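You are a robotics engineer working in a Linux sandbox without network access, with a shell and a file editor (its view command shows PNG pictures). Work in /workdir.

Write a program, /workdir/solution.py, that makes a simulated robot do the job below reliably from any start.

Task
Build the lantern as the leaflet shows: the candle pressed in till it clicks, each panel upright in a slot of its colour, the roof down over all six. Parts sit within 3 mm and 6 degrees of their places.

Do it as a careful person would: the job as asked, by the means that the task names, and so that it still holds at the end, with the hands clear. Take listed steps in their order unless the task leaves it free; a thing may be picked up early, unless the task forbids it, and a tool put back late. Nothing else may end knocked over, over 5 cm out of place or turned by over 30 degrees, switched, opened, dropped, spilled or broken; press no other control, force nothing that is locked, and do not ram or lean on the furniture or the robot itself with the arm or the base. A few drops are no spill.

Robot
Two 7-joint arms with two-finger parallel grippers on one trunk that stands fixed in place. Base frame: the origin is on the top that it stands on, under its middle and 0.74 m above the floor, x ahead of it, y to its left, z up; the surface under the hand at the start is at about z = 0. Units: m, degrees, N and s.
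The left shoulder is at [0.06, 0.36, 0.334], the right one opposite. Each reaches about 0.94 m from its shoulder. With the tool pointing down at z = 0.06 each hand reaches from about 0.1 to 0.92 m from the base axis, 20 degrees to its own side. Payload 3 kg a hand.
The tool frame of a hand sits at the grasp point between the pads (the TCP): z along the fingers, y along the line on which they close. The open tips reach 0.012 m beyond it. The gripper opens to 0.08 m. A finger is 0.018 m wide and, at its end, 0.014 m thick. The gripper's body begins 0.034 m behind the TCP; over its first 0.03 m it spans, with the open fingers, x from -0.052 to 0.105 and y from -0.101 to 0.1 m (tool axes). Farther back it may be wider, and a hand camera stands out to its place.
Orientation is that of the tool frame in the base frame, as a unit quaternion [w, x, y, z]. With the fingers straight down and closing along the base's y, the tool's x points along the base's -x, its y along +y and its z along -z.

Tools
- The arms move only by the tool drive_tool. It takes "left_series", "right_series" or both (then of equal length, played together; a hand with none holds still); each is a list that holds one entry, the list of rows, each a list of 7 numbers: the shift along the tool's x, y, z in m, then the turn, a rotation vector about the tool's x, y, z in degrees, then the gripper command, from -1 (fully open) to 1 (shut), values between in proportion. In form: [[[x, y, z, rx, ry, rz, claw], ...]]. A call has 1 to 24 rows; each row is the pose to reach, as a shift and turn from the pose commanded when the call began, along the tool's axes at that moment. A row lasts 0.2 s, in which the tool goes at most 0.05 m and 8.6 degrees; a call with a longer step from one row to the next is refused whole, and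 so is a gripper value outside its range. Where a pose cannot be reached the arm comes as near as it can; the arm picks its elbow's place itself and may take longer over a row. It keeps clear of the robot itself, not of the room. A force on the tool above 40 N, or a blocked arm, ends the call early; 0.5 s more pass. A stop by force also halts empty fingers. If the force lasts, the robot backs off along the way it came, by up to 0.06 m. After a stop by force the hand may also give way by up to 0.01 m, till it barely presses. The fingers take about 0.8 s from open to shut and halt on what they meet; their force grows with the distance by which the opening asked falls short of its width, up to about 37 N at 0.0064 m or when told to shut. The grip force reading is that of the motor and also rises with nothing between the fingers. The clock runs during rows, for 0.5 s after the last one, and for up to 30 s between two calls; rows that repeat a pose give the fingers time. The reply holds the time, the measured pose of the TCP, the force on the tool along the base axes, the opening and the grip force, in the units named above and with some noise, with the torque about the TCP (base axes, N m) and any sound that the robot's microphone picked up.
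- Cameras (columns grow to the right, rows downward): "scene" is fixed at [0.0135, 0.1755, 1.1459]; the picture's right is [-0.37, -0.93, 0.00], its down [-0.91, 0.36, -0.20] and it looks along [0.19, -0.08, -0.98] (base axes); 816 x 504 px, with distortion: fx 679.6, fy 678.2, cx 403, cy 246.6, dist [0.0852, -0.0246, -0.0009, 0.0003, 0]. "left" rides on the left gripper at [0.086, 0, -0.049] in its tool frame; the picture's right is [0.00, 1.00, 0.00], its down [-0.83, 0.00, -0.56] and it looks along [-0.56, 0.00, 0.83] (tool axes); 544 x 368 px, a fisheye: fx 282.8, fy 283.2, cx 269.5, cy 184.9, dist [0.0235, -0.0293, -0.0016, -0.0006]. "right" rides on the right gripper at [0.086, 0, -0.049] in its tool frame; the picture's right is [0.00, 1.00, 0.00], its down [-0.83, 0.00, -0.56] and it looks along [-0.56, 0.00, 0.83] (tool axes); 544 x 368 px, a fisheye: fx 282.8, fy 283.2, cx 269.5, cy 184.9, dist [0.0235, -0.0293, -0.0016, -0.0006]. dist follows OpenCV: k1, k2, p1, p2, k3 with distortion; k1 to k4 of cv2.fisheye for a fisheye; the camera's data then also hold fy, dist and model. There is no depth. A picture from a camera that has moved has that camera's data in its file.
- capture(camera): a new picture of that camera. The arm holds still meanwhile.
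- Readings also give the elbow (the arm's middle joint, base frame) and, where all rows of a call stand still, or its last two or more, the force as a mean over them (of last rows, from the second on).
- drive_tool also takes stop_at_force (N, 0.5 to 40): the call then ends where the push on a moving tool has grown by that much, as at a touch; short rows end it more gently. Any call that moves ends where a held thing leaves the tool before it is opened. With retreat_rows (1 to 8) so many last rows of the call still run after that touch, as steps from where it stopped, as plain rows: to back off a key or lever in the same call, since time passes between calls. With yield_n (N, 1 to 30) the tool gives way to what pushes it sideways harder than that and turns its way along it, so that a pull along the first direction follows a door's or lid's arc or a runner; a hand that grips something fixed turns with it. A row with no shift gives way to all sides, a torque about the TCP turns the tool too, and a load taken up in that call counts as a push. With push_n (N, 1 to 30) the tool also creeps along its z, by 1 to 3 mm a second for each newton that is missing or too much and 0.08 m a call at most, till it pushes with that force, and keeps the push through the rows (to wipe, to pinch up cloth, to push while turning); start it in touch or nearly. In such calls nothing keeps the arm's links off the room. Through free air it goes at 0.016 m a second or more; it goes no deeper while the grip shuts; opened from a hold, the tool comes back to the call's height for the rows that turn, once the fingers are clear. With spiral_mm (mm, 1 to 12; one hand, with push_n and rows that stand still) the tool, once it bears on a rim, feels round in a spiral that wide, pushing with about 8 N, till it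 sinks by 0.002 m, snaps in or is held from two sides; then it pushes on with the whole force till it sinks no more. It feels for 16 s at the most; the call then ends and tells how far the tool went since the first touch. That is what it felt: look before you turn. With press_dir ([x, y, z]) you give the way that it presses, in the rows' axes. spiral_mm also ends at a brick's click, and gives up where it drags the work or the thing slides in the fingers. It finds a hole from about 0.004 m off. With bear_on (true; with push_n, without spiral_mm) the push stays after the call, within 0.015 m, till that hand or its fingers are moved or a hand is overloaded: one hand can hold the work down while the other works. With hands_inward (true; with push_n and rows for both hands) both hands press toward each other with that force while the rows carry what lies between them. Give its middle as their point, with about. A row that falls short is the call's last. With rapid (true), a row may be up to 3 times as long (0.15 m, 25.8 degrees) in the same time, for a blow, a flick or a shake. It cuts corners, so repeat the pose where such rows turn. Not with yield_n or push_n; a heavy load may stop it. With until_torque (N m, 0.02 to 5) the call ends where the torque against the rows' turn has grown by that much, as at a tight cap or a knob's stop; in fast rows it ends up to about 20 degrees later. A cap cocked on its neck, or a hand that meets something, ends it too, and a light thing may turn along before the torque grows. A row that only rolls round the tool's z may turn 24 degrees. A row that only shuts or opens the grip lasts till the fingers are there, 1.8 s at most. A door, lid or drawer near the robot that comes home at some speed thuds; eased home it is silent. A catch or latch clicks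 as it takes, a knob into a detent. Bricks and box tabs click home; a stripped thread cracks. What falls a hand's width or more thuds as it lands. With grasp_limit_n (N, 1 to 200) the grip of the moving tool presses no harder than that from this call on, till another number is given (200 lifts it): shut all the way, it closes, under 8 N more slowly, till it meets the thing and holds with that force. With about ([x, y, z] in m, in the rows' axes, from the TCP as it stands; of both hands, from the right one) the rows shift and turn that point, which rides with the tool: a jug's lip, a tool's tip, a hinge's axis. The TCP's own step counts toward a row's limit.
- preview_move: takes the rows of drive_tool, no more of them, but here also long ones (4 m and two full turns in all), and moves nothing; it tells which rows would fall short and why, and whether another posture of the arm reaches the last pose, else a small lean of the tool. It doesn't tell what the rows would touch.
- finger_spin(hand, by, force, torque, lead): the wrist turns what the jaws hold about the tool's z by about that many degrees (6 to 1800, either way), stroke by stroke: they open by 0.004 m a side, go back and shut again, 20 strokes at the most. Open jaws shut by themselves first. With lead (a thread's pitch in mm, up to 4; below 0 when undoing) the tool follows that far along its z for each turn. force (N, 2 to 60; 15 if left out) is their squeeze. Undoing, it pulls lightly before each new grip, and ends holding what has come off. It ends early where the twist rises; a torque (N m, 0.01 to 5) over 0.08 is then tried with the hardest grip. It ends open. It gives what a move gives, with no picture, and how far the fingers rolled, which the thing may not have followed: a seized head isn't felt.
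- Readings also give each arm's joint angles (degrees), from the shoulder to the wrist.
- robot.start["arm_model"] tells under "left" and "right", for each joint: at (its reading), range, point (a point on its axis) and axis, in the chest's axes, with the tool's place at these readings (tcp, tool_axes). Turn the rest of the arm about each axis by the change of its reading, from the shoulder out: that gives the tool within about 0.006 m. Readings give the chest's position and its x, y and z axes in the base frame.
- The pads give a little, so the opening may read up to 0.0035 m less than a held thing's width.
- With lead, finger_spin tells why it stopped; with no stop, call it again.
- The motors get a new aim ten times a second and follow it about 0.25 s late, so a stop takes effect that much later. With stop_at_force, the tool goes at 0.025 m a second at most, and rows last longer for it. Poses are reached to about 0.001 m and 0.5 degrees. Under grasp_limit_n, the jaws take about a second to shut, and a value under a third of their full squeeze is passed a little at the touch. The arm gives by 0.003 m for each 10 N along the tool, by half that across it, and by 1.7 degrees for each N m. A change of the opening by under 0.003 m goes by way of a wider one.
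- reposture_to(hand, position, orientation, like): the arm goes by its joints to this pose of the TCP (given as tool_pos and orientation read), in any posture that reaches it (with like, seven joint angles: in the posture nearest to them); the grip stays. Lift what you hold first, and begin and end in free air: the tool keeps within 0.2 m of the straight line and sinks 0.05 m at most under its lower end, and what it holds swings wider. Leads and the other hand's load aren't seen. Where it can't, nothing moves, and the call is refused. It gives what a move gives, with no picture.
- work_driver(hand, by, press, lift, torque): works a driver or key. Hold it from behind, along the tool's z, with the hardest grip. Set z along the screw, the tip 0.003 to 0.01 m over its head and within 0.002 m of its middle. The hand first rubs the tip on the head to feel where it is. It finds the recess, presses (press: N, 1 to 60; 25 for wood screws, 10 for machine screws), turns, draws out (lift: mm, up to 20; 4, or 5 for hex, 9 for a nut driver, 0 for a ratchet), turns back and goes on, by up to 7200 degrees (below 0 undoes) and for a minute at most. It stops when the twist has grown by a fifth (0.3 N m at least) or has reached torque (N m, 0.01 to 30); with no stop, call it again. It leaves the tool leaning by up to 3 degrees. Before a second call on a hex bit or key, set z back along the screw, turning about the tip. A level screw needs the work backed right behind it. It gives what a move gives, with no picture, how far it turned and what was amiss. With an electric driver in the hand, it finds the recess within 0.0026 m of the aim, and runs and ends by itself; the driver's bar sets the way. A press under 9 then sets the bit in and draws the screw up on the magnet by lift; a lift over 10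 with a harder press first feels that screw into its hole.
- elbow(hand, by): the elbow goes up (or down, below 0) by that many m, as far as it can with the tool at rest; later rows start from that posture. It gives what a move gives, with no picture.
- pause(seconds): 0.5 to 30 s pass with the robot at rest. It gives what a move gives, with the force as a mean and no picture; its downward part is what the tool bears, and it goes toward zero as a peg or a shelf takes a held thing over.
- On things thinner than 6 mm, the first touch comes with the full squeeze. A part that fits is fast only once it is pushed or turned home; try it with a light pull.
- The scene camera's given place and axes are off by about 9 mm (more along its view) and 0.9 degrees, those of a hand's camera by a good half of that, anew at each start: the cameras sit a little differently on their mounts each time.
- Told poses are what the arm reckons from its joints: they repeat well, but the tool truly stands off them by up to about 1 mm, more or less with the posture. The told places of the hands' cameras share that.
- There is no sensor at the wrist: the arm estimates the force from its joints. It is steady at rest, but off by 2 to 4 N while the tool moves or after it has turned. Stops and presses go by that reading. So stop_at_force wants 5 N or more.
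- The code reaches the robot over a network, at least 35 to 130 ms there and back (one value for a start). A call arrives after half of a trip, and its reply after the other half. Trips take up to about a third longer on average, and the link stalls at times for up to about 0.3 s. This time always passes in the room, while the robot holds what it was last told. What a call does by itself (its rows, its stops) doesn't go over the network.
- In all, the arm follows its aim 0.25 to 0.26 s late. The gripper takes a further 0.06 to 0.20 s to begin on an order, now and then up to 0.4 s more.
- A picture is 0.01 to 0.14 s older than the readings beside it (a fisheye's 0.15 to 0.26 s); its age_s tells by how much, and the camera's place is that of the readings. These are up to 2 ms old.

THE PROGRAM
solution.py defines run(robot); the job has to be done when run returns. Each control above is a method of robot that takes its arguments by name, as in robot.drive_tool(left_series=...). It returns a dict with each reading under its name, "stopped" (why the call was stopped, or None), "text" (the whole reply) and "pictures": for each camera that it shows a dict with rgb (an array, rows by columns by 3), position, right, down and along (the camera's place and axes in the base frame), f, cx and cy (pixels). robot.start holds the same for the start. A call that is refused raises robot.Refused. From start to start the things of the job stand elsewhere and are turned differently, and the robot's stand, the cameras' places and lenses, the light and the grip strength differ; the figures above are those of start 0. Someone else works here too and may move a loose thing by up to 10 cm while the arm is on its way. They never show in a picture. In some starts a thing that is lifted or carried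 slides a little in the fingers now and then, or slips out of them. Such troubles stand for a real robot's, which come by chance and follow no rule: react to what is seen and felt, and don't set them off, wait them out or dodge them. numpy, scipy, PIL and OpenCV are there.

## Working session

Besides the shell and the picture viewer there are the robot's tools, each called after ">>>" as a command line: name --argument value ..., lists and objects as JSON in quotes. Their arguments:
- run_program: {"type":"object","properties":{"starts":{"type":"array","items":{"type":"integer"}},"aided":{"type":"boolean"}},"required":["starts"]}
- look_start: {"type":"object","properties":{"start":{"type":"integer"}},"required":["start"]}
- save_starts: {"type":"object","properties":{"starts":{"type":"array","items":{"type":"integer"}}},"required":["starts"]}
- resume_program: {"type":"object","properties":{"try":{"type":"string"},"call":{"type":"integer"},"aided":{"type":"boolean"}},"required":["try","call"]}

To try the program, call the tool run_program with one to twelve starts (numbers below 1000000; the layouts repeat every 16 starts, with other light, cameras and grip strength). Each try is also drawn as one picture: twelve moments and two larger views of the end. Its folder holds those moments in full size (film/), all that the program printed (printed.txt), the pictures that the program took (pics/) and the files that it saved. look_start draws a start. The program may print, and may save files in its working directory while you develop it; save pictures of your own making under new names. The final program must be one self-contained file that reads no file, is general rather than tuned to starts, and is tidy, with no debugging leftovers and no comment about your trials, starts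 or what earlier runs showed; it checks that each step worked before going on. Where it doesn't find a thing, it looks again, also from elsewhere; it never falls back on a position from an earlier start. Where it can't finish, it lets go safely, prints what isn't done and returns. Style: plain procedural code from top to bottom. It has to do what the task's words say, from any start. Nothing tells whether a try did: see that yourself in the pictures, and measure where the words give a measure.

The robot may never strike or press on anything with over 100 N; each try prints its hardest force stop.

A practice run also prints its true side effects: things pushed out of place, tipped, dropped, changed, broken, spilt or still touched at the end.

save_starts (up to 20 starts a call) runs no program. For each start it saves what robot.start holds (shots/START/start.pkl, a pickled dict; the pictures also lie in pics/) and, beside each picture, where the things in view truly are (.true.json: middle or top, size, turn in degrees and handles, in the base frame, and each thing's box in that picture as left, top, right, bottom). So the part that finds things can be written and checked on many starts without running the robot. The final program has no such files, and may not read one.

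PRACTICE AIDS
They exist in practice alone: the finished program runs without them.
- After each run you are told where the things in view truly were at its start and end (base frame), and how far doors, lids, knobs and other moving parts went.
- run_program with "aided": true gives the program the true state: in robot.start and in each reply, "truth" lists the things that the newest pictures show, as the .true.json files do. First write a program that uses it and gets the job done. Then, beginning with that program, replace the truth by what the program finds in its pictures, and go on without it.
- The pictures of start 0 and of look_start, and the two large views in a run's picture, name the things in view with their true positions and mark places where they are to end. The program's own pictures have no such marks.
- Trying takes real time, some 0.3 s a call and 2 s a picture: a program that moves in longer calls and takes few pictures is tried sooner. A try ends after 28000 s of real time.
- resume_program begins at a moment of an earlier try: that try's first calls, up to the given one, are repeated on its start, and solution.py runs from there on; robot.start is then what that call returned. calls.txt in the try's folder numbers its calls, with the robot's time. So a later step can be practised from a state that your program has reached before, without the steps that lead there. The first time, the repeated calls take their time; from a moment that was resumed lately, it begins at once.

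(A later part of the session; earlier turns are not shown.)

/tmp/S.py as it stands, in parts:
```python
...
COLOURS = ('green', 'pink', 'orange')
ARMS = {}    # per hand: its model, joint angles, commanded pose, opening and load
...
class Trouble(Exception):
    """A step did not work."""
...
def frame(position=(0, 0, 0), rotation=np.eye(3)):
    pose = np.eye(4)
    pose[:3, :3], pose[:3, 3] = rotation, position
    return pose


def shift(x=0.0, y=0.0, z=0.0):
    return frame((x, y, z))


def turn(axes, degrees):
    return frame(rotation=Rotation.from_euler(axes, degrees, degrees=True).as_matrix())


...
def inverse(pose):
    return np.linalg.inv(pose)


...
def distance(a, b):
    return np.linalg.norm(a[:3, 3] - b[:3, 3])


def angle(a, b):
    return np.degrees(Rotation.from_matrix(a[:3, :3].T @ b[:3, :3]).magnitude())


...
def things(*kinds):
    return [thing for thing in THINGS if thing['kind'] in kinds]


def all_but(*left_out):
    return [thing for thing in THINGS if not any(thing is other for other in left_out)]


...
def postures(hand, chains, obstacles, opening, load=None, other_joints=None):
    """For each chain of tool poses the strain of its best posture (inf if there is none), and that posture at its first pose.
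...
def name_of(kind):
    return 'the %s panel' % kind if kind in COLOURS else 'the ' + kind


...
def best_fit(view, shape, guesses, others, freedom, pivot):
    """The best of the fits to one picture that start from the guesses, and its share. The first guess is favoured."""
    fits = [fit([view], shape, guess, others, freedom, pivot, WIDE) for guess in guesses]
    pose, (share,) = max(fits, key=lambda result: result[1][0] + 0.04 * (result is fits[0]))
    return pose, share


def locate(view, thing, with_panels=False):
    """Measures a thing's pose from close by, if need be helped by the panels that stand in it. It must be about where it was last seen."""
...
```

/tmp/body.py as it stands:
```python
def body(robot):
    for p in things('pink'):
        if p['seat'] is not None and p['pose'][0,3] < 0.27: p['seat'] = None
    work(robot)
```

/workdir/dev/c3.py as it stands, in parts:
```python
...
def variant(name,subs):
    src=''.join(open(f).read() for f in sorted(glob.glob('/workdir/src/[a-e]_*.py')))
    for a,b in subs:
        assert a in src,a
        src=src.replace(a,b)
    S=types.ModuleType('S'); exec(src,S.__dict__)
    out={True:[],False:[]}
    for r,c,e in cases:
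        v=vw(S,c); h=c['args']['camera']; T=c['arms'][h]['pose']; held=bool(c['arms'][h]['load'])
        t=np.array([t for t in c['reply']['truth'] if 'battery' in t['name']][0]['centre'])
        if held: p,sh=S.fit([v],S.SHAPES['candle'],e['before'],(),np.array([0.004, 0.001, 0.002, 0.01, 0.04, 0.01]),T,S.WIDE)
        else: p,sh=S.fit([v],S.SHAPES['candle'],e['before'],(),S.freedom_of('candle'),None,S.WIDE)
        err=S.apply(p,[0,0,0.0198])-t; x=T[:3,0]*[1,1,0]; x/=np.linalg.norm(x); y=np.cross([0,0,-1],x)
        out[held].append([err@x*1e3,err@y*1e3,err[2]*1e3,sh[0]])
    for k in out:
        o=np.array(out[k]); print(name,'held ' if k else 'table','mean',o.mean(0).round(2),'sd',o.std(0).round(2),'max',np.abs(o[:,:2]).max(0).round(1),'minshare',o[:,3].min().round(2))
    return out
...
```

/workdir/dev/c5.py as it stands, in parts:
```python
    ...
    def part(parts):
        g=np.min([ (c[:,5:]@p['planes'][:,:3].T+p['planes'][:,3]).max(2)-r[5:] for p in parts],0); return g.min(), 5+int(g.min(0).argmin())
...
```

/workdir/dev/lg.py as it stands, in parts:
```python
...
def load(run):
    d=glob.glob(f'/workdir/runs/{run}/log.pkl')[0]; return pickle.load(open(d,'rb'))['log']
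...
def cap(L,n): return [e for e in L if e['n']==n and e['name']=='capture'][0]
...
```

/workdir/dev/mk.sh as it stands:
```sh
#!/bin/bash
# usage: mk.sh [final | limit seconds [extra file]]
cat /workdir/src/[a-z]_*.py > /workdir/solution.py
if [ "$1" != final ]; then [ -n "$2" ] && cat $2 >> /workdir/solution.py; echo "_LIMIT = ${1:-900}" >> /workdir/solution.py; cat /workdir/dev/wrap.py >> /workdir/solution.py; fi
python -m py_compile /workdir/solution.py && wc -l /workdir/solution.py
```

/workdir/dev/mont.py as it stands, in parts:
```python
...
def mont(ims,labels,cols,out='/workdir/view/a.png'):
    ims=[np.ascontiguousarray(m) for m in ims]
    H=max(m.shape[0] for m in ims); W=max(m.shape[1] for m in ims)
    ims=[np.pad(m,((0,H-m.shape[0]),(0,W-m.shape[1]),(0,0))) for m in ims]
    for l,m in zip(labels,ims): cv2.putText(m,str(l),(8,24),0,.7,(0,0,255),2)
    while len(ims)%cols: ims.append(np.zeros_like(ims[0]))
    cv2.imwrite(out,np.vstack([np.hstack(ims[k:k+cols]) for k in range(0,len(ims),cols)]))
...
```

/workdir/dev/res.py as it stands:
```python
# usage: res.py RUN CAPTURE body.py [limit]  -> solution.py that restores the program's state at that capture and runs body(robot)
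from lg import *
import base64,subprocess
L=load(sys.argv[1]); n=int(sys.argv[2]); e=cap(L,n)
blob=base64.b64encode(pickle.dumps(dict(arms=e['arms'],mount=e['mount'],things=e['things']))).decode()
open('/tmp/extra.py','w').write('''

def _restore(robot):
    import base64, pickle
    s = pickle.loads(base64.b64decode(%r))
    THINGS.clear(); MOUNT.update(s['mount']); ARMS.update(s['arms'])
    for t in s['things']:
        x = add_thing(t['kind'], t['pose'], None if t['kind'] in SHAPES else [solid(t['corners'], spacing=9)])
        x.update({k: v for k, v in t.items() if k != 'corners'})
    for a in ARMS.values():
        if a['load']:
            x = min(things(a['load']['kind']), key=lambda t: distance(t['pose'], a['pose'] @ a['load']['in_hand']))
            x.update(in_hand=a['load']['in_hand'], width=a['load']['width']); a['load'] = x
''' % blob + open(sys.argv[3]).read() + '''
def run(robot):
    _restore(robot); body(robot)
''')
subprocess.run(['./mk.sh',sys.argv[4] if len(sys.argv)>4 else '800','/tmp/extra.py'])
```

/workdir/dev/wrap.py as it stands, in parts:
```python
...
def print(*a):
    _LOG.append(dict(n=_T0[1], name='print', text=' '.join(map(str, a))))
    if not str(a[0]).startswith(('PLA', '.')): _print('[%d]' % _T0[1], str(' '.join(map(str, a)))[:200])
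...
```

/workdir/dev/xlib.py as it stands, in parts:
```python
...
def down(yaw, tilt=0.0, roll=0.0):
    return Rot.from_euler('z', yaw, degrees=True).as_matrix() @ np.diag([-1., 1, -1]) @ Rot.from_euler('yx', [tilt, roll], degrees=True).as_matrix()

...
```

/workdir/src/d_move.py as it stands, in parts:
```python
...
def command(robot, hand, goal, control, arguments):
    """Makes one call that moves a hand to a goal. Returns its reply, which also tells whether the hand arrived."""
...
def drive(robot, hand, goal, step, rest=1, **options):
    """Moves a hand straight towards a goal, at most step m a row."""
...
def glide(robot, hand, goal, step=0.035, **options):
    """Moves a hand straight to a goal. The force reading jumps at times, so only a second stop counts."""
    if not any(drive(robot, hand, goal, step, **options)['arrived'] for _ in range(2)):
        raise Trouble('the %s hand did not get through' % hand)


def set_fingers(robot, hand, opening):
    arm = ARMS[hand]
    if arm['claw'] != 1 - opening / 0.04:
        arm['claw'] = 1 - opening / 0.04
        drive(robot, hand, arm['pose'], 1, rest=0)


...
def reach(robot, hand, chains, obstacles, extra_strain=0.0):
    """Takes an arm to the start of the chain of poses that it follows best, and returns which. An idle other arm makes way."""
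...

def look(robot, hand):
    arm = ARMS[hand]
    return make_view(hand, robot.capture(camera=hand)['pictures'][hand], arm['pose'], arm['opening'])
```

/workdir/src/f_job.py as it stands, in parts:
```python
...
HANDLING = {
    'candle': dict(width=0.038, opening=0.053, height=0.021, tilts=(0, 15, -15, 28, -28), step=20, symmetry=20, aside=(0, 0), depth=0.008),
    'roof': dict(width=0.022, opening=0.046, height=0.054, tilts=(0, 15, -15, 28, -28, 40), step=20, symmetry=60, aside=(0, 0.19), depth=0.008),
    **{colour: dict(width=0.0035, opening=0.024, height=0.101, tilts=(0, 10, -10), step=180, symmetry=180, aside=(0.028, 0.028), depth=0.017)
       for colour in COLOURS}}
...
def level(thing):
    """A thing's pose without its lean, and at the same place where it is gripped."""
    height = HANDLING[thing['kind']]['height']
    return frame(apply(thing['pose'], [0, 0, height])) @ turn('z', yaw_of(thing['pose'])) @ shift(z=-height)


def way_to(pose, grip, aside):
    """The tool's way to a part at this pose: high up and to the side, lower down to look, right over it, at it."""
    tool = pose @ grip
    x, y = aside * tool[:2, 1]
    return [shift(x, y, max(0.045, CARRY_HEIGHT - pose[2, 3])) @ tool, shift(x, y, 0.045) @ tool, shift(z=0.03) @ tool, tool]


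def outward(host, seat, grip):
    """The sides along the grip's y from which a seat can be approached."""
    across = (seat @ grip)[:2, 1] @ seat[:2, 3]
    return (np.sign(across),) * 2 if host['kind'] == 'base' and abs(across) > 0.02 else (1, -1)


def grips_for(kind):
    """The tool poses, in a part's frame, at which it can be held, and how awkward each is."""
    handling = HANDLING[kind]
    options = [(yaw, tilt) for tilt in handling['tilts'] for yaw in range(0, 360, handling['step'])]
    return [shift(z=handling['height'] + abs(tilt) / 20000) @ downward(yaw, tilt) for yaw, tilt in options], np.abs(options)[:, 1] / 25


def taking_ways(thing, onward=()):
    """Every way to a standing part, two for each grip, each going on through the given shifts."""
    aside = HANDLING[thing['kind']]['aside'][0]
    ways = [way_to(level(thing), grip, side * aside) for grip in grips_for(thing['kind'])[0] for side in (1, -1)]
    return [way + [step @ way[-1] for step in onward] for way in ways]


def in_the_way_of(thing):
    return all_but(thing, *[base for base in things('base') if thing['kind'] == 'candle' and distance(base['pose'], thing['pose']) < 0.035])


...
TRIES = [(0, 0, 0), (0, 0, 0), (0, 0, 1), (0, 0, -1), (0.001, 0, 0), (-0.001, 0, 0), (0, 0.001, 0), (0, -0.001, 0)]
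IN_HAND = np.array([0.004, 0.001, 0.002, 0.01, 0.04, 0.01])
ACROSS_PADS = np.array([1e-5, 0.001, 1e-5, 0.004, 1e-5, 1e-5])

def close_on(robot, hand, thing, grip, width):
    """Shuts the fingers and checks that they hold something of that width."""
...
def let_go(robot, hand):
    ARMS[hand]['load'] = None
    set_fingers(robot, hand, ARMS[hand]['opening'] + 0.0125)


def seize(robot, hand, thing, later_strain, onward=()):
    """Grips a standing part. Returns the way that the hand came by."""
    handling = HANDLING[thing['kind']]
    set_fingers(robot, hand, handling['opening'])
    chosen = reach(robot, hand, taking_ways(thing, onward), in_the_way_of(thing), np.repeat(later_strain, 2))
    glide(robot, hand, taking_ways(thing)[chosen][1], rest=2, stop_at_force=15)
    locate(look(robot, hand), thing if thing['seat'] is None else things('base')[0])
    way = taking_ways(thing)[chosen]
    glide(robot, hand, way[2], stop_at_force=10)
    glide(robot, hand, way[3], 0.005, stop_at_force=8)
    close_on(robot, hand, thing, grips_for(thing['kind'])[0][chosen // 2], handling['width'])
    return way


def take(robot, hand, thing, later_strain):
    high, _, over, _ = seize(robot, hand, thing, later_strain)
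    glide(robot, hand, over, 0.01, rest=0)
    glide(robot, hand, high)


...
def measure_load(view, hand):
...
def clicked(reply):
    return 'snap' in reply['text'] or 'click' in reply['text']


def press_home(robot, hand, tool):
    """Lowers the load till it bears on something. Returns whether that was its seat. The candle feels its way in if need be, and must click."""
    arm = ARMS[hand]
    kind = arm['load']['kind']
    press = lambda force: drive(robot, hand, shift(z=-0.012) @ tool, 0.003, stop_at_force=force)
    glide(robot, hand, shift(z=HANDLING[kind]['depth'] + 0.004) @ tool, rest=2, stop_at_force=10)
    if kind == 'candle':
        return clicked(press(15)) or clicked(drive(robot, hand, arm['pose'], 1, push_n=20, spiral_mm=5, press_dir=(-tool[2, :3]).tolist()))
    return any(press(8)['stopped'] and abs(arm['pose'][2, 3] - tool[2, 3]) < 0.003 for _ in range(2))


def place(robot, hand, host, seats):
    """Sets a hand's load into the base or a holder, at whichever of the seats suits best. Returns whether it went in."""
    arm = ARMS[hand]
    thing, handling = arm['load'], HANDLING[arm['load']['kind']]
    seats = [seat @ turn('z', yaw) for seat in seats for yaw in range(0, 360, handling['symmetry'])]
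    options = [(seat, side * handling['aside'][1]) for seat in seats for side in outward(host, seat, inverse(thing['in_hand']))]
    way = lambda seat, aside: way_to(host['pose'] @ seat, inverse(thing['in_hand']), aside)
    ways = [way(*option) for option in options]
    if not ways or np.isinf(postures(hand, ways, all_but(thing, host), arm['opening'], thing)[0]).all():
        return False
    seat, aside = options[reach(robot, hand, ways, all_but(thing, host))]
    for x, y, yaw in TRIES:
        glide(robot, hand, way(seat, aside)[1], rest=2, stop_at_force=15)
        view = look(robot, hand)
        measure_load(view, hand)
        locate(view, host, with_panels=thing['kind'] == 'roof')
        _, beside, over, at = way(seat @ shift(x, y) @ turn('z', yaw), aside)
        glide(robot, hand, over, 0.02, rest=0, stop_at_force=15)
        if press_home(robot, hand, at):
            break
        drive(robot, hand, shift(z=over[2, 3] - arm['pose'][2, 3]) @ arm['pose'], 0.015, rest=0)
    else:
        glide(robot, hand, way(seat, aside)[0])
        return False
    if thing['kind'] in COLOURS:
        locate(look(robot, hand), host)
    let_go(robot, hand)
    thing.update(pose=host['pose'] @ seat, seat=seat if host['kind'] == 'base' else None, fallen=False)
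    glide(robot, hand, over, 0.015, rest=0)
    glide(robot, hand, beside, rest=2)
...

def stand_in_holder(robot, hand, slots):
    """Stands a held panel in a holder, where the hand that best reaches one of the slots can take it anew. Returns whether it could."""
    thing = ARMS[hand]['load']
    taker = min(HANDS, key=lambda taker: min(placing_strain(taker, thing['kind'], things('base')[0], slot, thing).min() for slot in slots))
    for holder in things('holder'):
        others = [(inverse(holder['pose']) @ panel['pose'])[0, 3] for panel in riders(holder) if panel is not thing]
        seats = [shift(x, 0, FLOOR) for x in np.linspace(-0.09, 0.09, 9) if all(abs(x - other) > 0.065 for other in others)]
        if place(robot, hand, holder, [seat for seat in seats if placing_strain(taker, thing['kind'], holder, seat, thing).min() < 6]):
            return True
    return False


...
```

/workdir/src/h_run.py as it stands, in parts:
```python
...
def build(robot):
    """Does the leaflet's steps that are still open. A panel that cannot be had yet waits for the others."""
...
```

View /workdir/view/a.png

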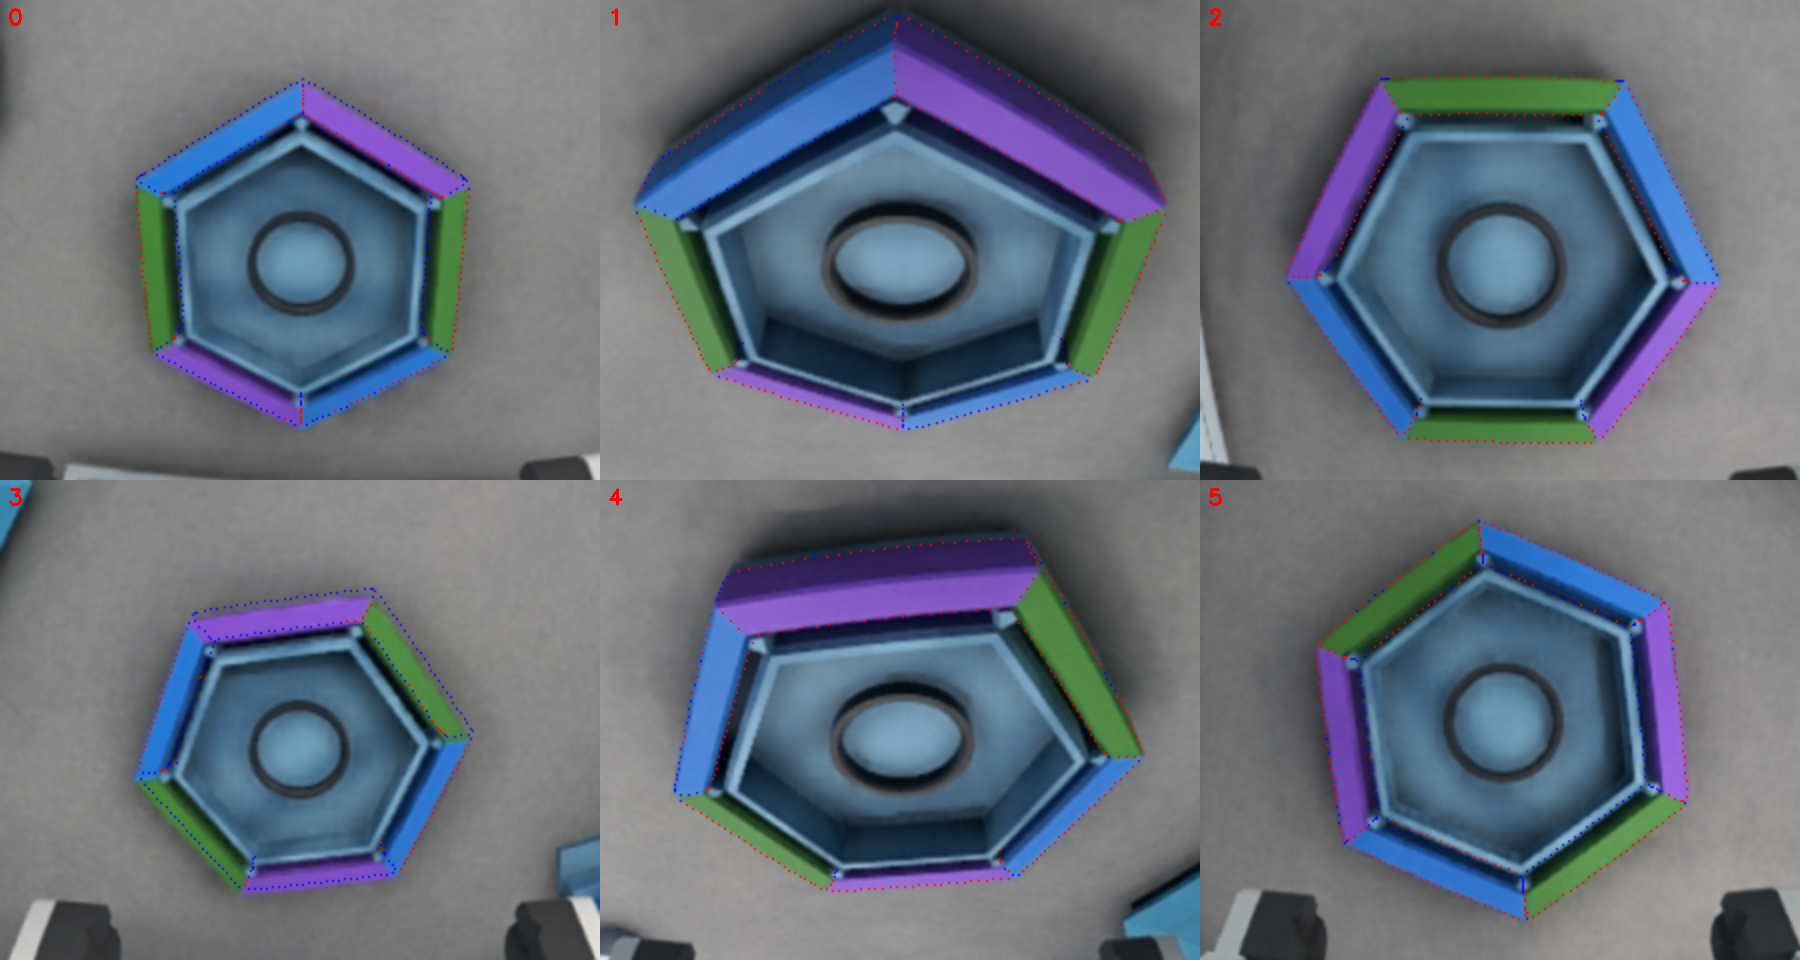

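```bash
cd /workdir/dev; cat > cal2.py <<'E'
from lg import *
from scipy.spatial.transform import Rotation as R
S=build('abcde')
for r in ('024_start107','024_start109','024_start106'):
    L=load(r); prev=None
    for e in L:
        if e['n']>38: break
        if e['name']=='reposture_to' and 'reply' in e: prev=e; 
        if e['name']=='capture':
            h=e['args']['camera']; a=e['arms'][h]; p=e['pic']
            cam=S.frame(p['position'],R.from_matrix(np.array([p[k] for k in ('right','down','along')]).T).as_matrix())
            rel=S.inverse(a['pose'])@cam
            g=prev['args']; w,x,y,z=g['orientation']; G=S.frame(g['position'],R.from_quat([x,y,z,w]).as_matrix())
            print(r,e['n'],h,'age',p.get('age_s'),(rel[:3,3]*1e3).round(1),R.from_matrix(rel[:3,:3]).as_rotvec(degrees=True).round(2),'off goal',round(S.distance(G,a['pose'])*1e3,1),round(S.angle(G,a['pose']),2),'t',prev['reply']['clock'],a['joints'].round(0))
E
python cal2.py
```

```text
024_start107 4 left age 0.181 [ 85.7  -0.  -49.8] [-26.7  -26.59  87.02] off goal 0.7 0.38 t 6.8 [ -7. -13.  -2. 127.  -6. 101.  -9.]
024_start107 6 left age 0.184 [ 85.7   0.5 -49.6] [-27.01 -26.71  87.03] off goal 0.6 0.16 t 8.9 [ 26.  -2.   3. 116.  17.  98.  27.]
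024_start107 8 left age 0.184 [ 85.9   0.3 -49.2] [-26.91 -26.87  86.96] off goal 0.4 0.13 t 10.7 [ 52. -31.  -1. 144.  11.  77.  47.]
024_start107 13 right age 0.217 [ 85.7  -0.3 -49.1] [-26.86 -26.75  87.1 ] off goal 0.1 0.0 t 20.1 [-10. -12.   0. 126.  -6. 101.  -9.]
024_start107 16 right age 0.222 [ 85.8  -0.5 -49. ] [-27.06 -26.62  87.15] off goal 0.3 0.47 t 23.4 [ 26.  -2.   3. 116.  16.  98.  27.]
024_start107 18 right age 0.226 [ 86.   -0.2 -49.4] [-26.9  -26.66  87.  ] off goal 0.6 0.47 t 25.2 [ 52. -32.  -1. 144.  11.  77.  48.]
024_start107 20 right age 0.222 [ 85.4  -0.1 -49. ] [-26.76 -26.84  87.1 ] off goal 0.3 0.31 t 30.4 [ 34. -12.   0. 156.  11.  49.  25.]
024_start107 23 right age 0.202 [ 86.4  -0.1 -49.1] [-26.76 -26.83  87.04] off goal 0.2 0.21 t 37.2 [  33.    5.   -2.  150.   13.   39. -160.]
024_start107 26 right age 0.197 [ 86.2  -0.1 -49.1] [-26.81 -26.9   87.08] off goal 0.7 0.39 t 42.5 [ 38.  -5.   2. 156. -18.  40. -35.]
024_start107 32 left age 0.198 [ 86.4   0.4 -49.3] [-26.98 -26.84  86.81] off goal 0.6 0.45 t 54.4 [-24. -18.   1. 132. -12.  94. -22.]
024_start107 34 left age 0.204 [ 85.9   0.6 -49.7] [-26.78 -26.79  87.07] off goal 0.8 0.16 t 56.6 [ 18. -14.  -0. 128.  10. 100.  16.]
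024_start107 36 left age 0.193 [ 85.8   0.7 -49.5] [-26.82 -26.73  87.03] off goal 0.6 0.21 t 58.7 [ 52.  -6.  -1. 120.  19.  83.  46.]
024_start109 4 left age 0.194 [ 86.2  -0.4 -49.3] [-26.78 -26.46  87.08] off goal 0.1 0.41 t 6.2 [ -9. -12.  -0. 127.  -6. 101.  -9.]
024_start109 7 left age 0.188 [ 86.5   0.1 -48.9] [-26.82 -26.79  87.14] off goal 0.3 0.16 t 9.4 [ 26.  -2.   2. 116.  17.  98.  27.]
024_start109 9 left age 0.195 [ 86.6   0.3 -48.8] [-26.78 -26.84  87.32] off goal 0.5 0.17 t 11.1 [ 52. -31.  -1. 144.  11.  77.  48.]
024_start109 14 right age 0.205 [ 86.1   0.1 -48.8] [-26.88 -26.83  87.16] off goal 0.5 0.36 t 19.3 [-10. -12.   1. 126.  -6. 102.  -9.]
024_start109 17 right age 0.202 [ 86.2   0.1 -48.9] [-26.83 -26.72  87.07] off goal 0.8 0.11 t 22.4 [ 29.  -2.  -0. 116.  17.  98.  27.]
024_start109 19 right age 0.205 [ 86.3   0.4 -49.3] [-26.74 -26.67  87.11] off goal 0.4 0.26 t 24.2 [ 52. -32.  -1. 144.  12.  77.  48.]
024_start109 21 right age 0.209 [ 85.8   0.4 -49.1] [-26.62 -26.82  87.19] off goal 0.5 0.17 t 29.2 [ 29. -16.  -0. 160.   9.  50.  22.]
024_start109 24 right age 0.212 [ 85.9  -0.3 -49.1] [-26.7  -26.88  87.15] off goal 0.3 0.24 t 35.8 [  29.    2.   -2.  154.   11.   38. -163.]
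024_start109 27 right age 0.211 [ 85.9   0.1 -49.1] [-26.86 -26.77  87.09] off goal 0.4 0.2 t 41.2 [ 33.   0.  11. 151. -27.  54. -26.]
024_start109 33 left age 0.178 [ 86.6  -0.4 -49. ] [-26.83 -26.74  87.16] off goal 0.6 0.26 t 53.6 [-25. -18.   1. 132. -12.  94. -22.]
024_start109 35 left age 0.184 [ 86.7   0.3 -49. ] [-26.81 -26.81  87.18] off goal 0.6 0.11 t 55.7 [ 18. -13.  -0. 128.  10. 100.  16.]
024_start109 37 left age 0.187 [ 86.9  -0.  -48.9] [-26.84 -26.91  87.2 ] off goal 0.7 0.34 t 57.6 [ 50.  -6.   1. 120.  20.  83.  46.]
024_start106 4 left age 0.203 [ 86.6   0.5 -49. ] [-26.76 -26.69  87.1 ] off goal 0.2 0.16 t 6.7 [ -8. -12.  -1. 126.  -6. 101.  -9.]
024_start106 7 left age 0.204 [ 86.5   0.1 -49.1] [-26.86 -26.71  86.85] off goal 0.7 0.11 t 10.0 [ 28.  -2.   1. 116.  17.  98.  27.]
024_start106 9 left age 0.211 [ 87.   -0.2 -48.9] [-27.01 -26.77  86.92] off goal 0.5 0.26 t 11.8 [ 52. -32.  -1. 144.  11.  77.  47.]
024_start106 14 right age 0.222 [ 85.4   0.3 -48.9] [-26.66 -26.63  87.03] off goal 0.5 0.11 t 20.4 [-10. -13.  -0. 127.  -6. 101.  -9.]
024_start106 16 right age 0.207 [ 85.4   0.1 -49.1] [-26.64 -26.59  87.02] off goal 0.6 0.3 t 22.5 [ 29.  -2.   0. 116.  17.  98.  27.]
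024_start106 18 right age 0.21 [ 85.7   0.2 -49.1] [-26.83 -26.77  87.07] off goal 0.2 0.17 t 25.0 [ 52. -31.  -1. 144.  12.  77.  47.]
024_start106 20 right age 0.223 [ 86.1   0.4 -49.3] [-26.78 -26.89  87.17] off goal 0.4 0.11 t 30.4 [ 44.  -1.   0. 144.   8.  67.   9.]
024_start106 23 right age 0.205 [ 86.3   0.2 -49. ] [-26.82 -26.81  87.12] off goal 0.8 0.13 t 37.0 [  47.    2.   -0.  155.    7.   38. -169.]
024_start106 26 right age 0.222 [ 86.   -0.1 -49.3] [-26.76 -26.8   87.07] off goal 0.4 0.16 t 42.7 [ 53.  -3.  11. 156. -32.  50. -30.]
024_start106 32 left age 0.215 [ 86.2  -0.4 -49.2] [-26.83 -26.82  87.09] off goal 0.8 0.21 t 55.5 [ 69.  14.  -2. 122.  -6.  57. -19.]
024_start106 34 left age 0.199 [ 86.1   0.4 -49.7] [-26.74 -26.72  87.07] off goal 0.3 0.25 t 60.0 [ 66.  18.   0. 132.  -0.  31.  97.]
024_start106 37 left age 0.198 [ 85.6   0.1 -49.8] [-26.81 -26.65  87.06] off goal 0.6 0.38 t 68.0 [  62.   18.    2.  127.   -1.   35. -145.]
```

```bash
cd /workdir; cp -r src old/src_d; python - <<'E'
import re
def sub(f,a,b,n=1):
    p='/workdir/src/'+f; s=open(p).read(); assert s.count(a)>=1,(f,a); 
    if n: assert s.count(a)==n,(f,a,s.count(a))
    open(p,'w').write(s.replace(a,b))
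sub('d_move.py','''def look(robot, hand):
    arm = ARMS[hand]
''','''def look(robot, hand):
    """A picture from a hand's camera, taken once the arm has settled."""
    arm = ARMS[hand]
    command(robot, hand, arm['pose'], robot.pause, dict(seconds=0.5))
''')
s=open('src/f_job.py').read()
a=s.index('def press_home'); b=s.index('def stand_in_holder')
s=s[:a]+'''def press_home(robot, hand, tool):
    """Lowers the load till it bears on something. Returns whether that was its seat. The candle feels its way in if need be, and must click."""
    arm = ARMS[hand]
    kind = arm['load']['kind']
    depth = HANDLING[kind]['depth']
    press = lambda force: drive(robot, hand, shift(z=-0.012) @ tool, 0.003, stop_at_force=force)
    feel = lambda: drive(robot, hand, arm['pose'], 1, push_n=20, spiral_mm=5, press_dir=(-tool[2, :3]).tolist())
    approach = drive(robot, hand, shift(z=depth + 0.004) @ tool, 0.035, rest=2, stop_at_force=10)
    if kind == 'candle':
        return clicked(approach) or clicked(press(15)) or clicked(feel())
    return any(press(8)['stopped'] and abs(arm['pose'][2, 3] - tool[2, 3]) < 0.35 * depth for _ in range(2))


def stands_right(view, thing, host):
    """Whether a panel that has just been let go of stands upright and all the way down. If not, its pose is noted."""
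    seat = inverse(host['pose']) @ thing['pose']
    locate(view, host)
    seated = host['pose'] @ seat
    pose, share = best_fit(view, thing['shape'], [seated @ shift(z=z) for z in (0, 0.006, 0.012)], all_but(thing), IN_SLOT, None)
    print('PLACED', thing['kind'], ((inverse(seated) @ pose)[:3, 3] * 1e3).round(1), round(angle(pose, seated), 1), round(share, 2))
    if share < 0.3:
        raise Trouble('%s did not stay in its place' % name_of(thing['kind']))
    right = pose[2, 3] - seated[2, 3] < 0.005 and angle(pose, seated) < 4.5
    thing['pose'] = seated if right else pose
    return right


def leave(robot, hand, host, seat, way):
    """Lets go of a part in its seat and backs away. A panel that has jammed is gripped again. Returns whether the part stays."""
    thing, (_, beside, over, _) = ARMS[hand]['load'], way
    let_go(robot, hand)
    thing.update(pose=host['pose'] @ seat, fallen=False)
    glide(robot, hand, over, 0.015, rest=0)
    glide(robot, hand, beside)
    if thing['kind'] in COLOURS and not stands_right(look(robot, hand), thing, host):
        set_fingers(robot, hand, HANDLING[thing['kind']]['opening'])
        grip_from_above(robot, hand, thing, thing['grip'])
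        return False
    thing['seat'] = seat if host['kind'] == 'base' else None
    glide(robot, hand, shift(z=max(0, 0.17 - beside[2, 3])) @ beside, rest=0)
    return True


def place(robot, hand, host, seats):
    """Sets a hand's load into the base or a holder, at whichever of the seats suits best. Returns whether it went in."""
    arm = ARMS[hand]
    thing, handling = arm['load'], HANDLING[arm['load']['kind']]
    seats = [seat @ turn('z', yaw) for seat in seats for yaw in range(0, 360, handling['symmetry'])]
    options = [(seat, side * handling['aside'][1]) for seat in seats for side in outward(host, seat, inverse(thing['in_hand']))]
    way = lambda seat, aside: way_to(host['pose'] @ seat, inverse(thing['in_hand']), aside)
    ways = [way(*option) for option in options]
    if not ways or np.isinf(postures(hand, ways, all_but(thing, host), arm['opening'], thing)[0]).all():
        return False
    seat, aside = options[reach(robot, hand, ways, all_but(thing, host))]
    for x, y, yaw in TRIES:
        glide(robot, hand, way(seat, aside)[1], stop_at_force=15)
        view = look(robot, hand)
        measure_load(view, hand)
        locate(view, host, with_panels=thing['kind'] == 'roof')
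        _, _, over, at = aimed = way(seat @ shift(x, y) @ turn('z', yaw), aside)
        glide(robot, hand, over, 0.02, rest=0, stop_at_force=15)
        if press_home(robot, hand, at) and leave(robot, hand, host, seat, aimed):
            return True
        drive(robot, hand, shift(z=over[2, 3] - arm['pose'][2, 3]) @ arm['pose'], 0.015, rest=0)
    glide(robot, hand, way(seat, aside)[0])
    return False


'''+s[b:]
a=s.index('def seize'); b=s.index('def take(')
s=s[:a]+'''def grip_from_above(robot, hand, thing, grip):
    _, _, over, at = way_to(level(thing), grip, 0)
    glide(robot, hand, over, stop_at_force=10)
    glide(robot, hand, at, 0.005, stop_at_force=8)
    close_on(robot, hand, thing, grip, HANDLING[thing['kind']]['width'])


def seize(robot, hand, thing, later_strain, onward=()):
    """Grips a standing part. Returns the way that the hand came by."""
    set_fingers(robot, hand, HANDLING[thing['kind']]['opening'])
    chosen = reach(robot, hand, taking_ways(thing, onward), in_the_way_of(thing), np.repeat(later_strain, 2))
    glide(robot, hand, taking_ways(thing)[chosen][1], stop_at_force=15)
    locate(look(robot, hand), thing if thing['seat'] is None else things('base')[0])
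    grip_from_above(robot, hand, thing, grips_for(thing['kind'])[0][chosen // 2])
    return taking_ways(thing)[chosen]


'''+s[b:]
s=s.replace('''ACROSS_PADS =''','''IN_SLOT = np.array([0.003, 1e-4, 0.005, 0.02, 0.03, 0.005])
ACROSS_PADS =''')
open('src/f_job.py','w').write(s)
E
grep -n "rest=2" src/*.py; sed -n '/^def place/,/^def stand_in/p' old/src_d/f_job.py | grep -n "locate"
```

```text
src/f_job.py:203:    approach = drive(robot, hand, shift(z=depth + 0.004) @ tool, 0.035, rest=2, stop_at_force=10)
src/f_job.py:305:    glide(robot, hand, shift(z=0.045) @ ARMS[hand]['pose'], 0.015, rest=2)
src/g_rescue.py:41:    glide(robot, hand, way()[1], rest=2, stop_at_force=15)
16:        locate(view, host, with_panels=thing['kind'] == 'roof')
26:        locate(look(robot, hand), host)
```

```bash
cd /workdir; sed -i 's/0.015, rest=2)$/0.015)/' src/f_job.py; sed -i 's/way()\[1\], rest=2, /way()[1], /' src/g_rescue.py; grep -n "rest=2" src/*.py; cd dev; python lg.py 022_start101 226 250 | cut -c1-220; sed -n 238,248p ../runs/022_start101/calls.txt | cut -c1-150
```

```text
src/f_job.py:203:    approach = drive(robot, hand, shift(z=depth + 0.004) @ tool, 0.035, rest=2, stop_at_force=10)
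226 drive l [0.2397, -0.1966, 0.1261] F [1.1, 2.1, 0.0] op 0.0036 t 395.7 stopped in row 4 (left hand): the force on the tool changed by as much as was asked; the commanded pose now lies on the row's line, as far along a
227 drive l [0.2386, -0.1956, 0.1376] F [1.1, 3.5, 0.4] op 0.0036 t 396.4  
228 drive l [0.2116, -0.1964, 0.1535] F [0.0, 0.6, 0.0] op 0.0036 t 398.6  
229 capture left
229    fit ['pink'] [ 213.3 -196.9   51.5] 93.1 d [ 0.   0.1 -0. ] [0.2 0.  0. ] [0.54]
229    >> .held pink [ 0.01    0.0001 -0.003 ] 5.58279532533123 0.9980647409955659
229    fit ['base'] [ 292.9 -192.4    0. ] 93.3 d [ 0.3 -0.1  0. ] [-0.  -0.   0.1] [0.86]
230 drive l [0.2385, -0.1938, 0.1414] F [-1.9, -0.8, 0.5] op 0.0036 t 400.5  
231 drive l [0.2376, -0.1953, 0.1327] F [1.0, 0.1, -0.8] op 0.0036 t 401.8  
232 drive l [0.2378, -0.1955, 0.1293] F [1.5, -0.6, 1.5] op 0.0036 t 403.2 stopped in row 4 (left hand): the force on the tool changed by as much as was asked; the commanded pose now lies on the row's line, as far along 
233 drive l [0.2377, -0.1955, 0.1289] F [-0.9, -1.5, 1.6] op 0.0036 t 404.4 stopped in row 3 (left hand): the force on the tool changed by as much as was asked; the commanded pose now lies on the row's line, as far along
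234 drive l [0.2376, -0.1951, 0.1414] F [-1.7, -0.1, 0.4] op 0.0036 t 405.2  
235 drive l [0.2105, -0.196, 0.1564] F [0.3, -0.2, 0.0] op 0.0036 t 407.4  
236 capture left
236    fit ['pink'] [ 212.5 -197.8   51. ] 93.5 d [0.  0.1 0. ] [-0. -0.  0.] [0.43]
236    >> .held pink [0.0022 0.0001 0.0006] 1.1754493710618052 0.5826517770687736
236    fit ['base'] [ 292.9 -192.6    0. ] 93.2 d [-0.3  0.   0. ] [ 0.  -0.  -0.1] [0.88]
237 drive l [0.2401, -0.1941, 0.141] F [-0.2, 0.4, 2.0] op 0.0036 t 409.4  
238 drive l [0.2401, -0.1946, 0.1313] F [-0.2, -0.3, -1.8] op 0.0036 t 410.7  
239 drive l [0.2408, -0.1959, 0.1138] F [1.8, 0.3, 0.3] op 0.0036 t 413.0 stopped in row 9 (left hand): the force on the tool changed by as much as was asked; the commanded pose now lies on the row's line, as far along a
240 capture left
240    fit ['base'] [ 292.6 -192.8    0. ] 93.3 d [-0.1  0.3  0. ] [ 0. -0.  0.] [0.8]
241 drive l [0.2397, -0.195, 0.1138] F [2.3, 0.0, -0.2] op 0.0164 t 414.6  
242 drive l [0.2406, -0.1943, 0.1413] F [1.6, 0.7, -2.1] op 0.0164 t 415.6  
243 drive l [0.2128, -0.1963, 0.1556] F [2.2, 1.5, -0.2] op 0.0164 t 416.7  
244 capture left
244    fit ['pink'] [ 242.8 -194.6    6. ] 93.8 d [ 1.  -2.3 -0. ] [0.1 0.  0.5] [0.18]
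244    >> the pink panel did not stay in its place
245 drive l [0.2121, -0.1958, 0.3002] F [0.6, -1.9, -2.0] op 0.0164 t 418.4  
246 drive l [0.2121, -0.1958, 0.3003] F [0.8, -1.4, -2.0] op 0.08 t 419.7  
247 repos l [0.4883, 0.177, 0.3261] F [1.1, 0.1, 0.0] op 0.08 t 421.9  
248 repos l [0.3598, 0.5407, 0.3603] F [2.2, 0.9, 0.5] op 0.08 t 424.0  
249 capture left
250 repos l [0.3798, 0.2195, 0.3602] F [0.7, 2.1, 1.2] op 0.08 t 426.2  
238 410.7 s drive_tool
239 413.0 s drive_tool
240 413.1 s capture
241 414.6 s drive_tool
242 415.6 s drive_tool
243 416.7 s drive_tool
244 416.8 s capture
245 418.4 s drive_tool
246 419.7 s drive_tool
247 421.9 s reposture_to
248 424.0 s reposture_to
```

```bash
cd /workdir/dev; sed -i "s/x.update(in_hand=a\['load'\]\['in_hand'\], width=a\['load'\]\['width'\]); a\['load'\] = x/x.update(in_hand=a['load']['in_hand'], width=a['load']['width']); x['grip'] = a['load'].get('grip'); x['grip'] = min(grips_for(x['kind'])[0], key=lambda g: angle(g, inverse(x['in_hand']))) if x['grip'] is None else x['grip']; a['load'] = x/" res.py; cat > b1.py <<'E'
def body(robot):
    hand = 'left'; arm = ARMS[hand]; base = things('base')[0]
    thing = min(things('pink'), key=lambda t: distance(t['pose'], arm['pose']))
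    seat = thing['seat']; thing['seat'] = None
    thing['grip'] = min(grips_for('pink')[0][:2], key=lambda g: angle(thing['pose'] @ g, arm['pose']))
    try:
        if not stands_right(look(robot, hand), thing, base):
            print('jammed')
            set_fingers(robot, hand, HANDLING[thing['kind']]['opening'])
            grip_from_above(robot, hand, thing, thing['grip'])
            drive(robot, hand, shift(z=0.03) @ arm['pose'], 0.015, rest=0)
            print('placed', place(robot, hand, base, [seat]))
    except Trouble as t:
        print(t)
E
python res.py 022_start101 244 b1.py 900
```

```text
1606 /workdir/solution.py
```

>>> resume_program --try "022_start101" --call 244

```text
start 101: the program ran to its end; ended at 433 s after 11 calls; force stops 0; side effects: lantern pink0 is still touched; lantern candle does not stay where it was left; lantern green0 does not stay where it was left; lantern pink1 does not stay where it was left; lantern orange0 does not stay where it was left; picture: runs/025_start101/film.png
truly, at the start (base frame, m): lantern base middle [0.295, -0.192, 0.012], turned -87.0 degrees; pink panel middle [0.109, 0.056, 0.064], turned -111.0 degrees; green panel middle [0.39, 0.179, 0.064], turned -105.0 degrees; pink panel middle [0.368, 0.095, 0.064], turned -105.0 degrees; orange panel middle [0.347, 0.012, 0.064], turned -105.0 degrees; green panel middle [0.14, 0.137, 0.064], turned -111.0 degrees; lantern roof middle [0.29, -0.431, 0.034], turned -180.0 degrees; battery candle middle [0.083, -0.162, 0.02], turned 39.0 degrees; candle carton middle [0.59, 0.335, 0.035], turned -84.0 degrees; leaflet middle [0.556, -0.207, 0.133], turned -87.0 degrees; panel holder middle [0.368, 0.095, 0.012], turned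 -105.0 degrees; lantern kit carton middle [0.58, -0.595, 0.075], turned -94.0 degrees
truly, at the end (base frame, m): lantern base middle [0.264, -0.208, 0.046], turned -87.0 degrees; pink panel middle [0.212, -0.204, 0.109], turned -87.0 degrees; orange panel middle [0.293, -0.161, 0.097], turned -27.0 degrees; green panel middle [0.298, -0.254, 0.094], turned -147.0 degrees; pink panel middle [0.322, -0.206, 0.093], turned -87.0 degrees; orange panel middle [0.245, -0.256, 0.098], turned 153.0 degrees; green panel middle [0.17, 0.126, 0.064], turned -111.0 degrees; lantern roof middle [0.29, -0.431, 0.034], turned -180.0 degrees; battery candle middle [0.266, -0.208, 0.06], turned 12.0 degrees; leaflet middle [0.556, -0.207, 0.133], turned -87.0 degrees; panel holder middle [0.169, 0.126, 0.012], turned -110.0 degrees; panel holder middle [0.367, 0.096, 0.012], turned -104.0 degrees; lantern kit carton middle [0.58, -0.595, 0.075], turned -94.0 degrees; gift card carton middle [0.59, -0.945, 0.055], turned -86.0 degrees; cardamom box middle [0.27, -1.115, 0.01], turned -96.0 degrees
[2] jammed
[11] the base is not where it was
calls 11 wall 15 began 13:55:21 built 5
```

```bash
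cd /workdir/dev; python lg.py 025_start101 0 20 | cut -c1-200; python - <<'E'
from lg import *
L=load('022_start101'); M=load('025_start101')
ims=[cv2.imdecode(e['jpg'],1)[:,:,::-1] for e in (cap(L,236),cap(L,240),cap(L,244),cap(M,11))]
mont([cv2.resize(i,None,fx=1.6,fy=1.6) for i in ims],range(4),2)
E
```

```text
1 pause r [0.2915, -0.7817, 0.2576] F [-0.2, 0.5, 0.5] op 0.0164 t 417.9  
2 capture left
2    fit ['base'] [ 292.6 -192.     0. ] 93.4 d [0.8 0.  0. ] [0.  0.  0.1] [0.87]
2    fit ['pink'] [ 240.5 -196.3   12.8] 93.1 d [-1.2  0.   6.8] [-0.4  8.4 -0.2] [0.84]
2    >> PLACED pink [-1.2  0.   6.8] 8.4 0.84
2    >> jammed
3 drive l [0.2125, -0.1965, 0.1556] F [2.0, 1.6, -0.2] op 0.0236 t 419.2  
4 drive l [0.239, -0.1816, 0.1434] F [-1.5, -3.5, 0.3] op 0.0236 t 421.3  
5 drive l [0.239, -0.1817, 0.1121] F [-1.9, 1.8, -1.0] op 0.0236 t 423.5  
6 drive l [0.2392, -0.1817, 0.1122] F [-0.3, 1.5, -0.4] op 0.0036 t 424.6  
7 drive l [0.2382, -0.1809, 0.1421] F [0.8, 0.8, -1.8] op 0.0036 t 425.8  
8 repos l [0.2127, -0.1965, 0.2461] F [0.2, 2.0, -4.6] op 0.0036 t 427.0  
9 drive l [0.2122, -0.1976, 0.1523] F [-0.3, 1.6, 0.7] op 0.0036 t 431.5  
10 pause r [0.2914, -0.7816, 0.2576] F [-0.2, 1.0, -0.3] op 0.0164 t 432.5  
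11 capture left
11    fit ['pink'] [ 212.6 -197.4   51.4] 93.2 d [-0. -0.  0.] [-0.1 -0.   0. ] [0.26]
11    fit ['pink'] [ 212.9 -216.6   54.7] 93.2 d [-0.   0.7  0. ] [ 0.3 -0.   0.1] [0.65]
11    >> .held pink [-0.0191  0.0007  0.0034] 10.919051779367503 0.98761296
11    fit ['base'] [ 281.7 -210.9    0. ] 94.7 d [-18.2  12.    0. ] [-0.   0.   1.3] [0.16]
11    >> the base is not where it was
```

View /workdir/view/a.png

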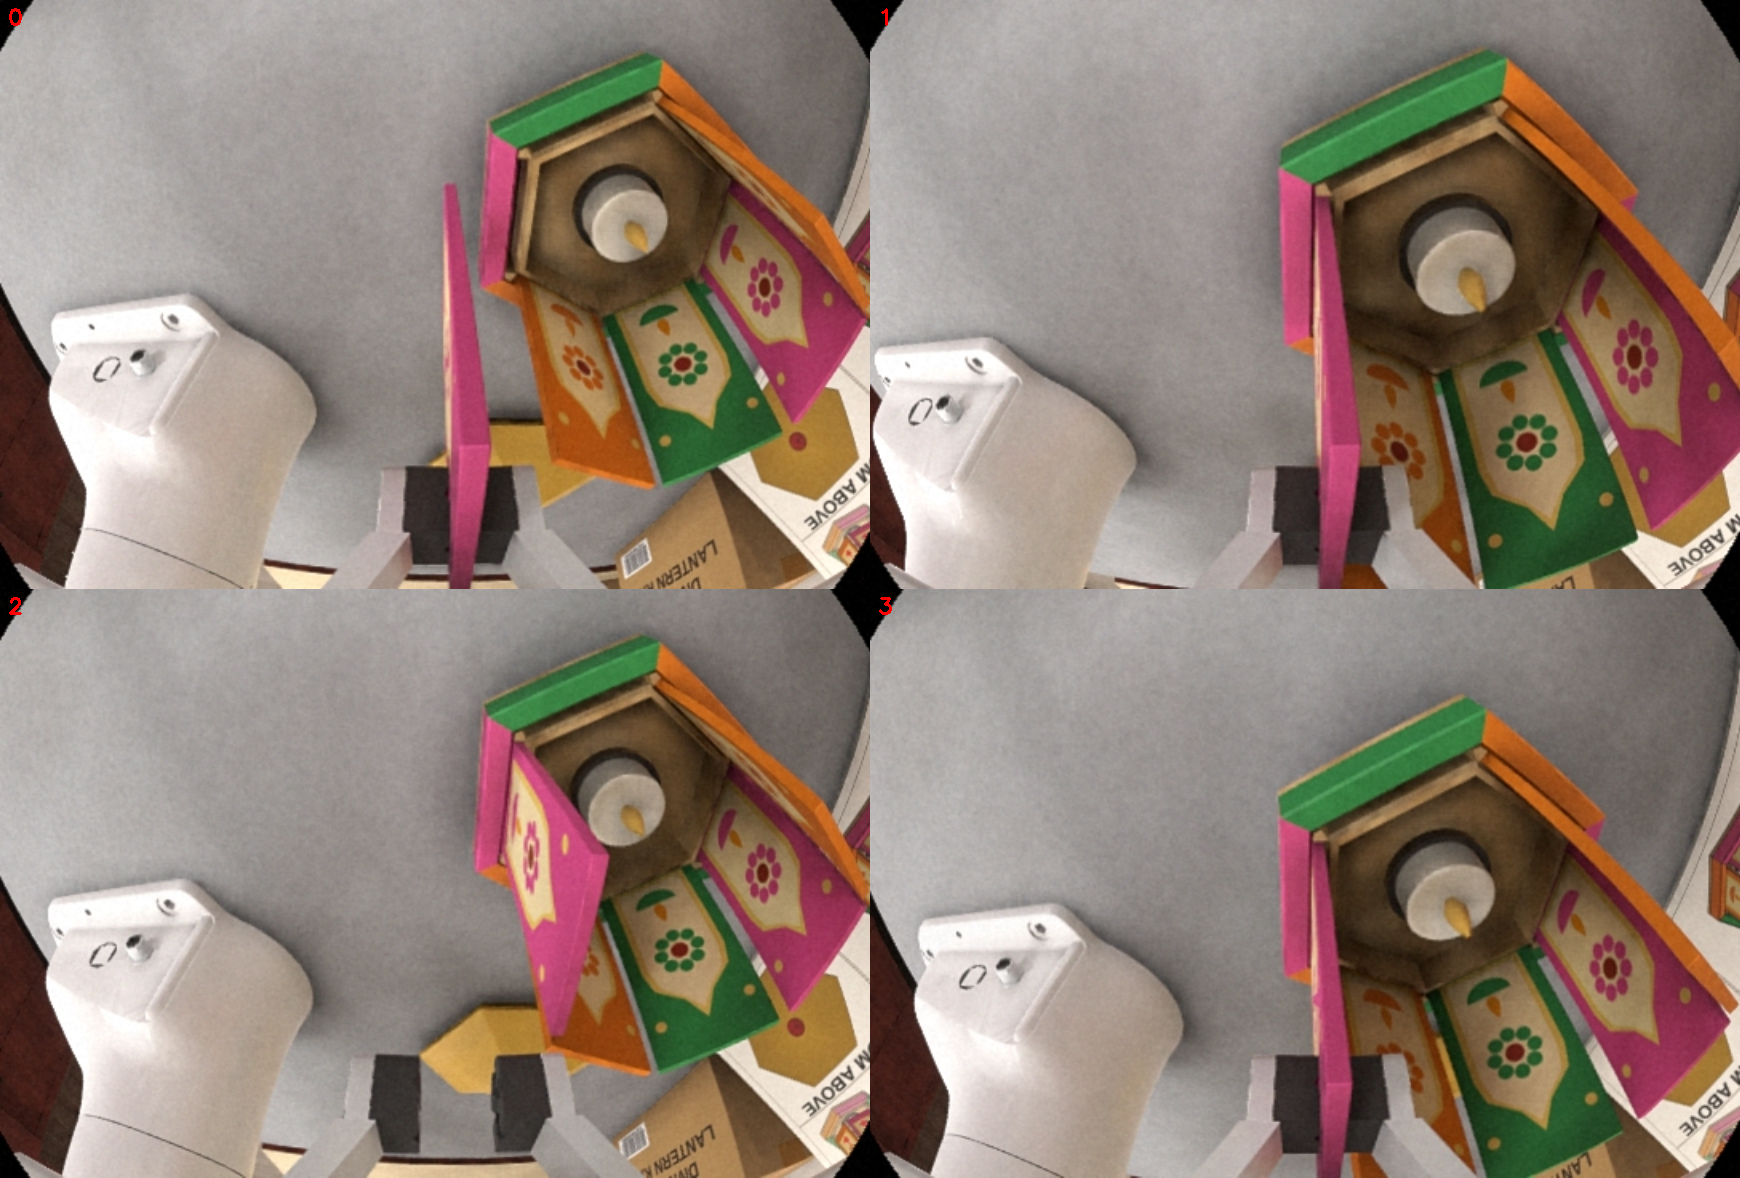

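```bash
cd /workdir; python - <<'E'
s=open('src/f_job.py').read()
a=s.index('def leave'); b=s.index('def place')
s=s[:a]+'''def leave(robot, hand, host, seat, aside):
    """Lets go of a part in its seat and backs away. A panel that has jammed aslant is gripped again and pressed straight."""
    arm, thing = ARMS[hand], ARMS[hand]['load']
    _, beside, over, _ = way_to(host['pose'] @ seat, thing['grip'], aside)
    for tries_left in (2, 1, 0):
        let_go(robot, hand)
        thing.update(pose=host['pose'] @ seat, fallen=False)
        glide(robot, hand, over, 0.015, rest=0)
        glide(robot, hand, beside)
        if thing['kind'] not in COLOURS or stands_right(look(robot, hand), thing, host):
            break
        if not tries_left:
            raise Trouble('%s has jammed' % name_of(thing['kind']))
        set_fingers(robot, hand, HANDLING[thing['kind']]['opening'])
        grip_from_above(robot, hand, thing, thing['grip'])
        drive(robot, hand, shift(z=-0.002) @ host['pose'] @ seat @ inverse(thing['pose']) @ arm['pose'], 0.002, stop_at_force=20)
    thing['seat'] = seat if host['kind'] == 'base' else None
    glide(robot, hand, shift(z=max(0, 0.17 - beside[2, 3])) @ beside, rest=0)


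'''+s[b:]
s=s.replace('''        _, _, over, at = aimed = way(''','''        _, _, over, at = way(''')
s=s.replace('''        if press_home(robot, hand, at) and leave(robot, hand, host, seat, aimed):
            return True''','''        if press_home(robot, hand, at):
            leave(robot, hand, host, seat, aside)
            return True''')
s=s.replace('''    return any(press(8)['stopped'] and abs(arm['pose'][2, 3] - tool[2, 3]) < 0.35 * depth for _ in range(2))''','''    slack = depth / 2 if kind in COLOURS else 0.003
    return any(press(8)['stopped'] and abs(arm['pose'][2, 3] - tool[2, 3]) < slack for _ in range(2))''')
open('src/f_job.py','w').write(s)
E
cd dev; cat > b1.py <<'E'
def body(robot):
    hand = 'left'; arm = ARMS[hand]; base = things('base')[0]
    thing = min(things('pink'), key=lambda t: distance(t['pose'], arm['pose']))
    seat = thing['seat']; thing['seat'] = None
    thing['grip'] = min(grips_for('pink')[0][:2], key=lambda g: angle(thing['pose'] @ g, arm['pose']))
    arm['load'] = thing; thing.update(in_hand=inverse(thing['grip']), width=.0035); arm['opening'] = .0039
    try:
        leave(robot, hand, base, seat, 0.028 * outward(base, seat, thing['grip'])[0])
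    except Trouble as t:
        print(t)
E
python res.py 022_start101 244 b1.py 900
```

```text
1608 /workdir/solution.py
```

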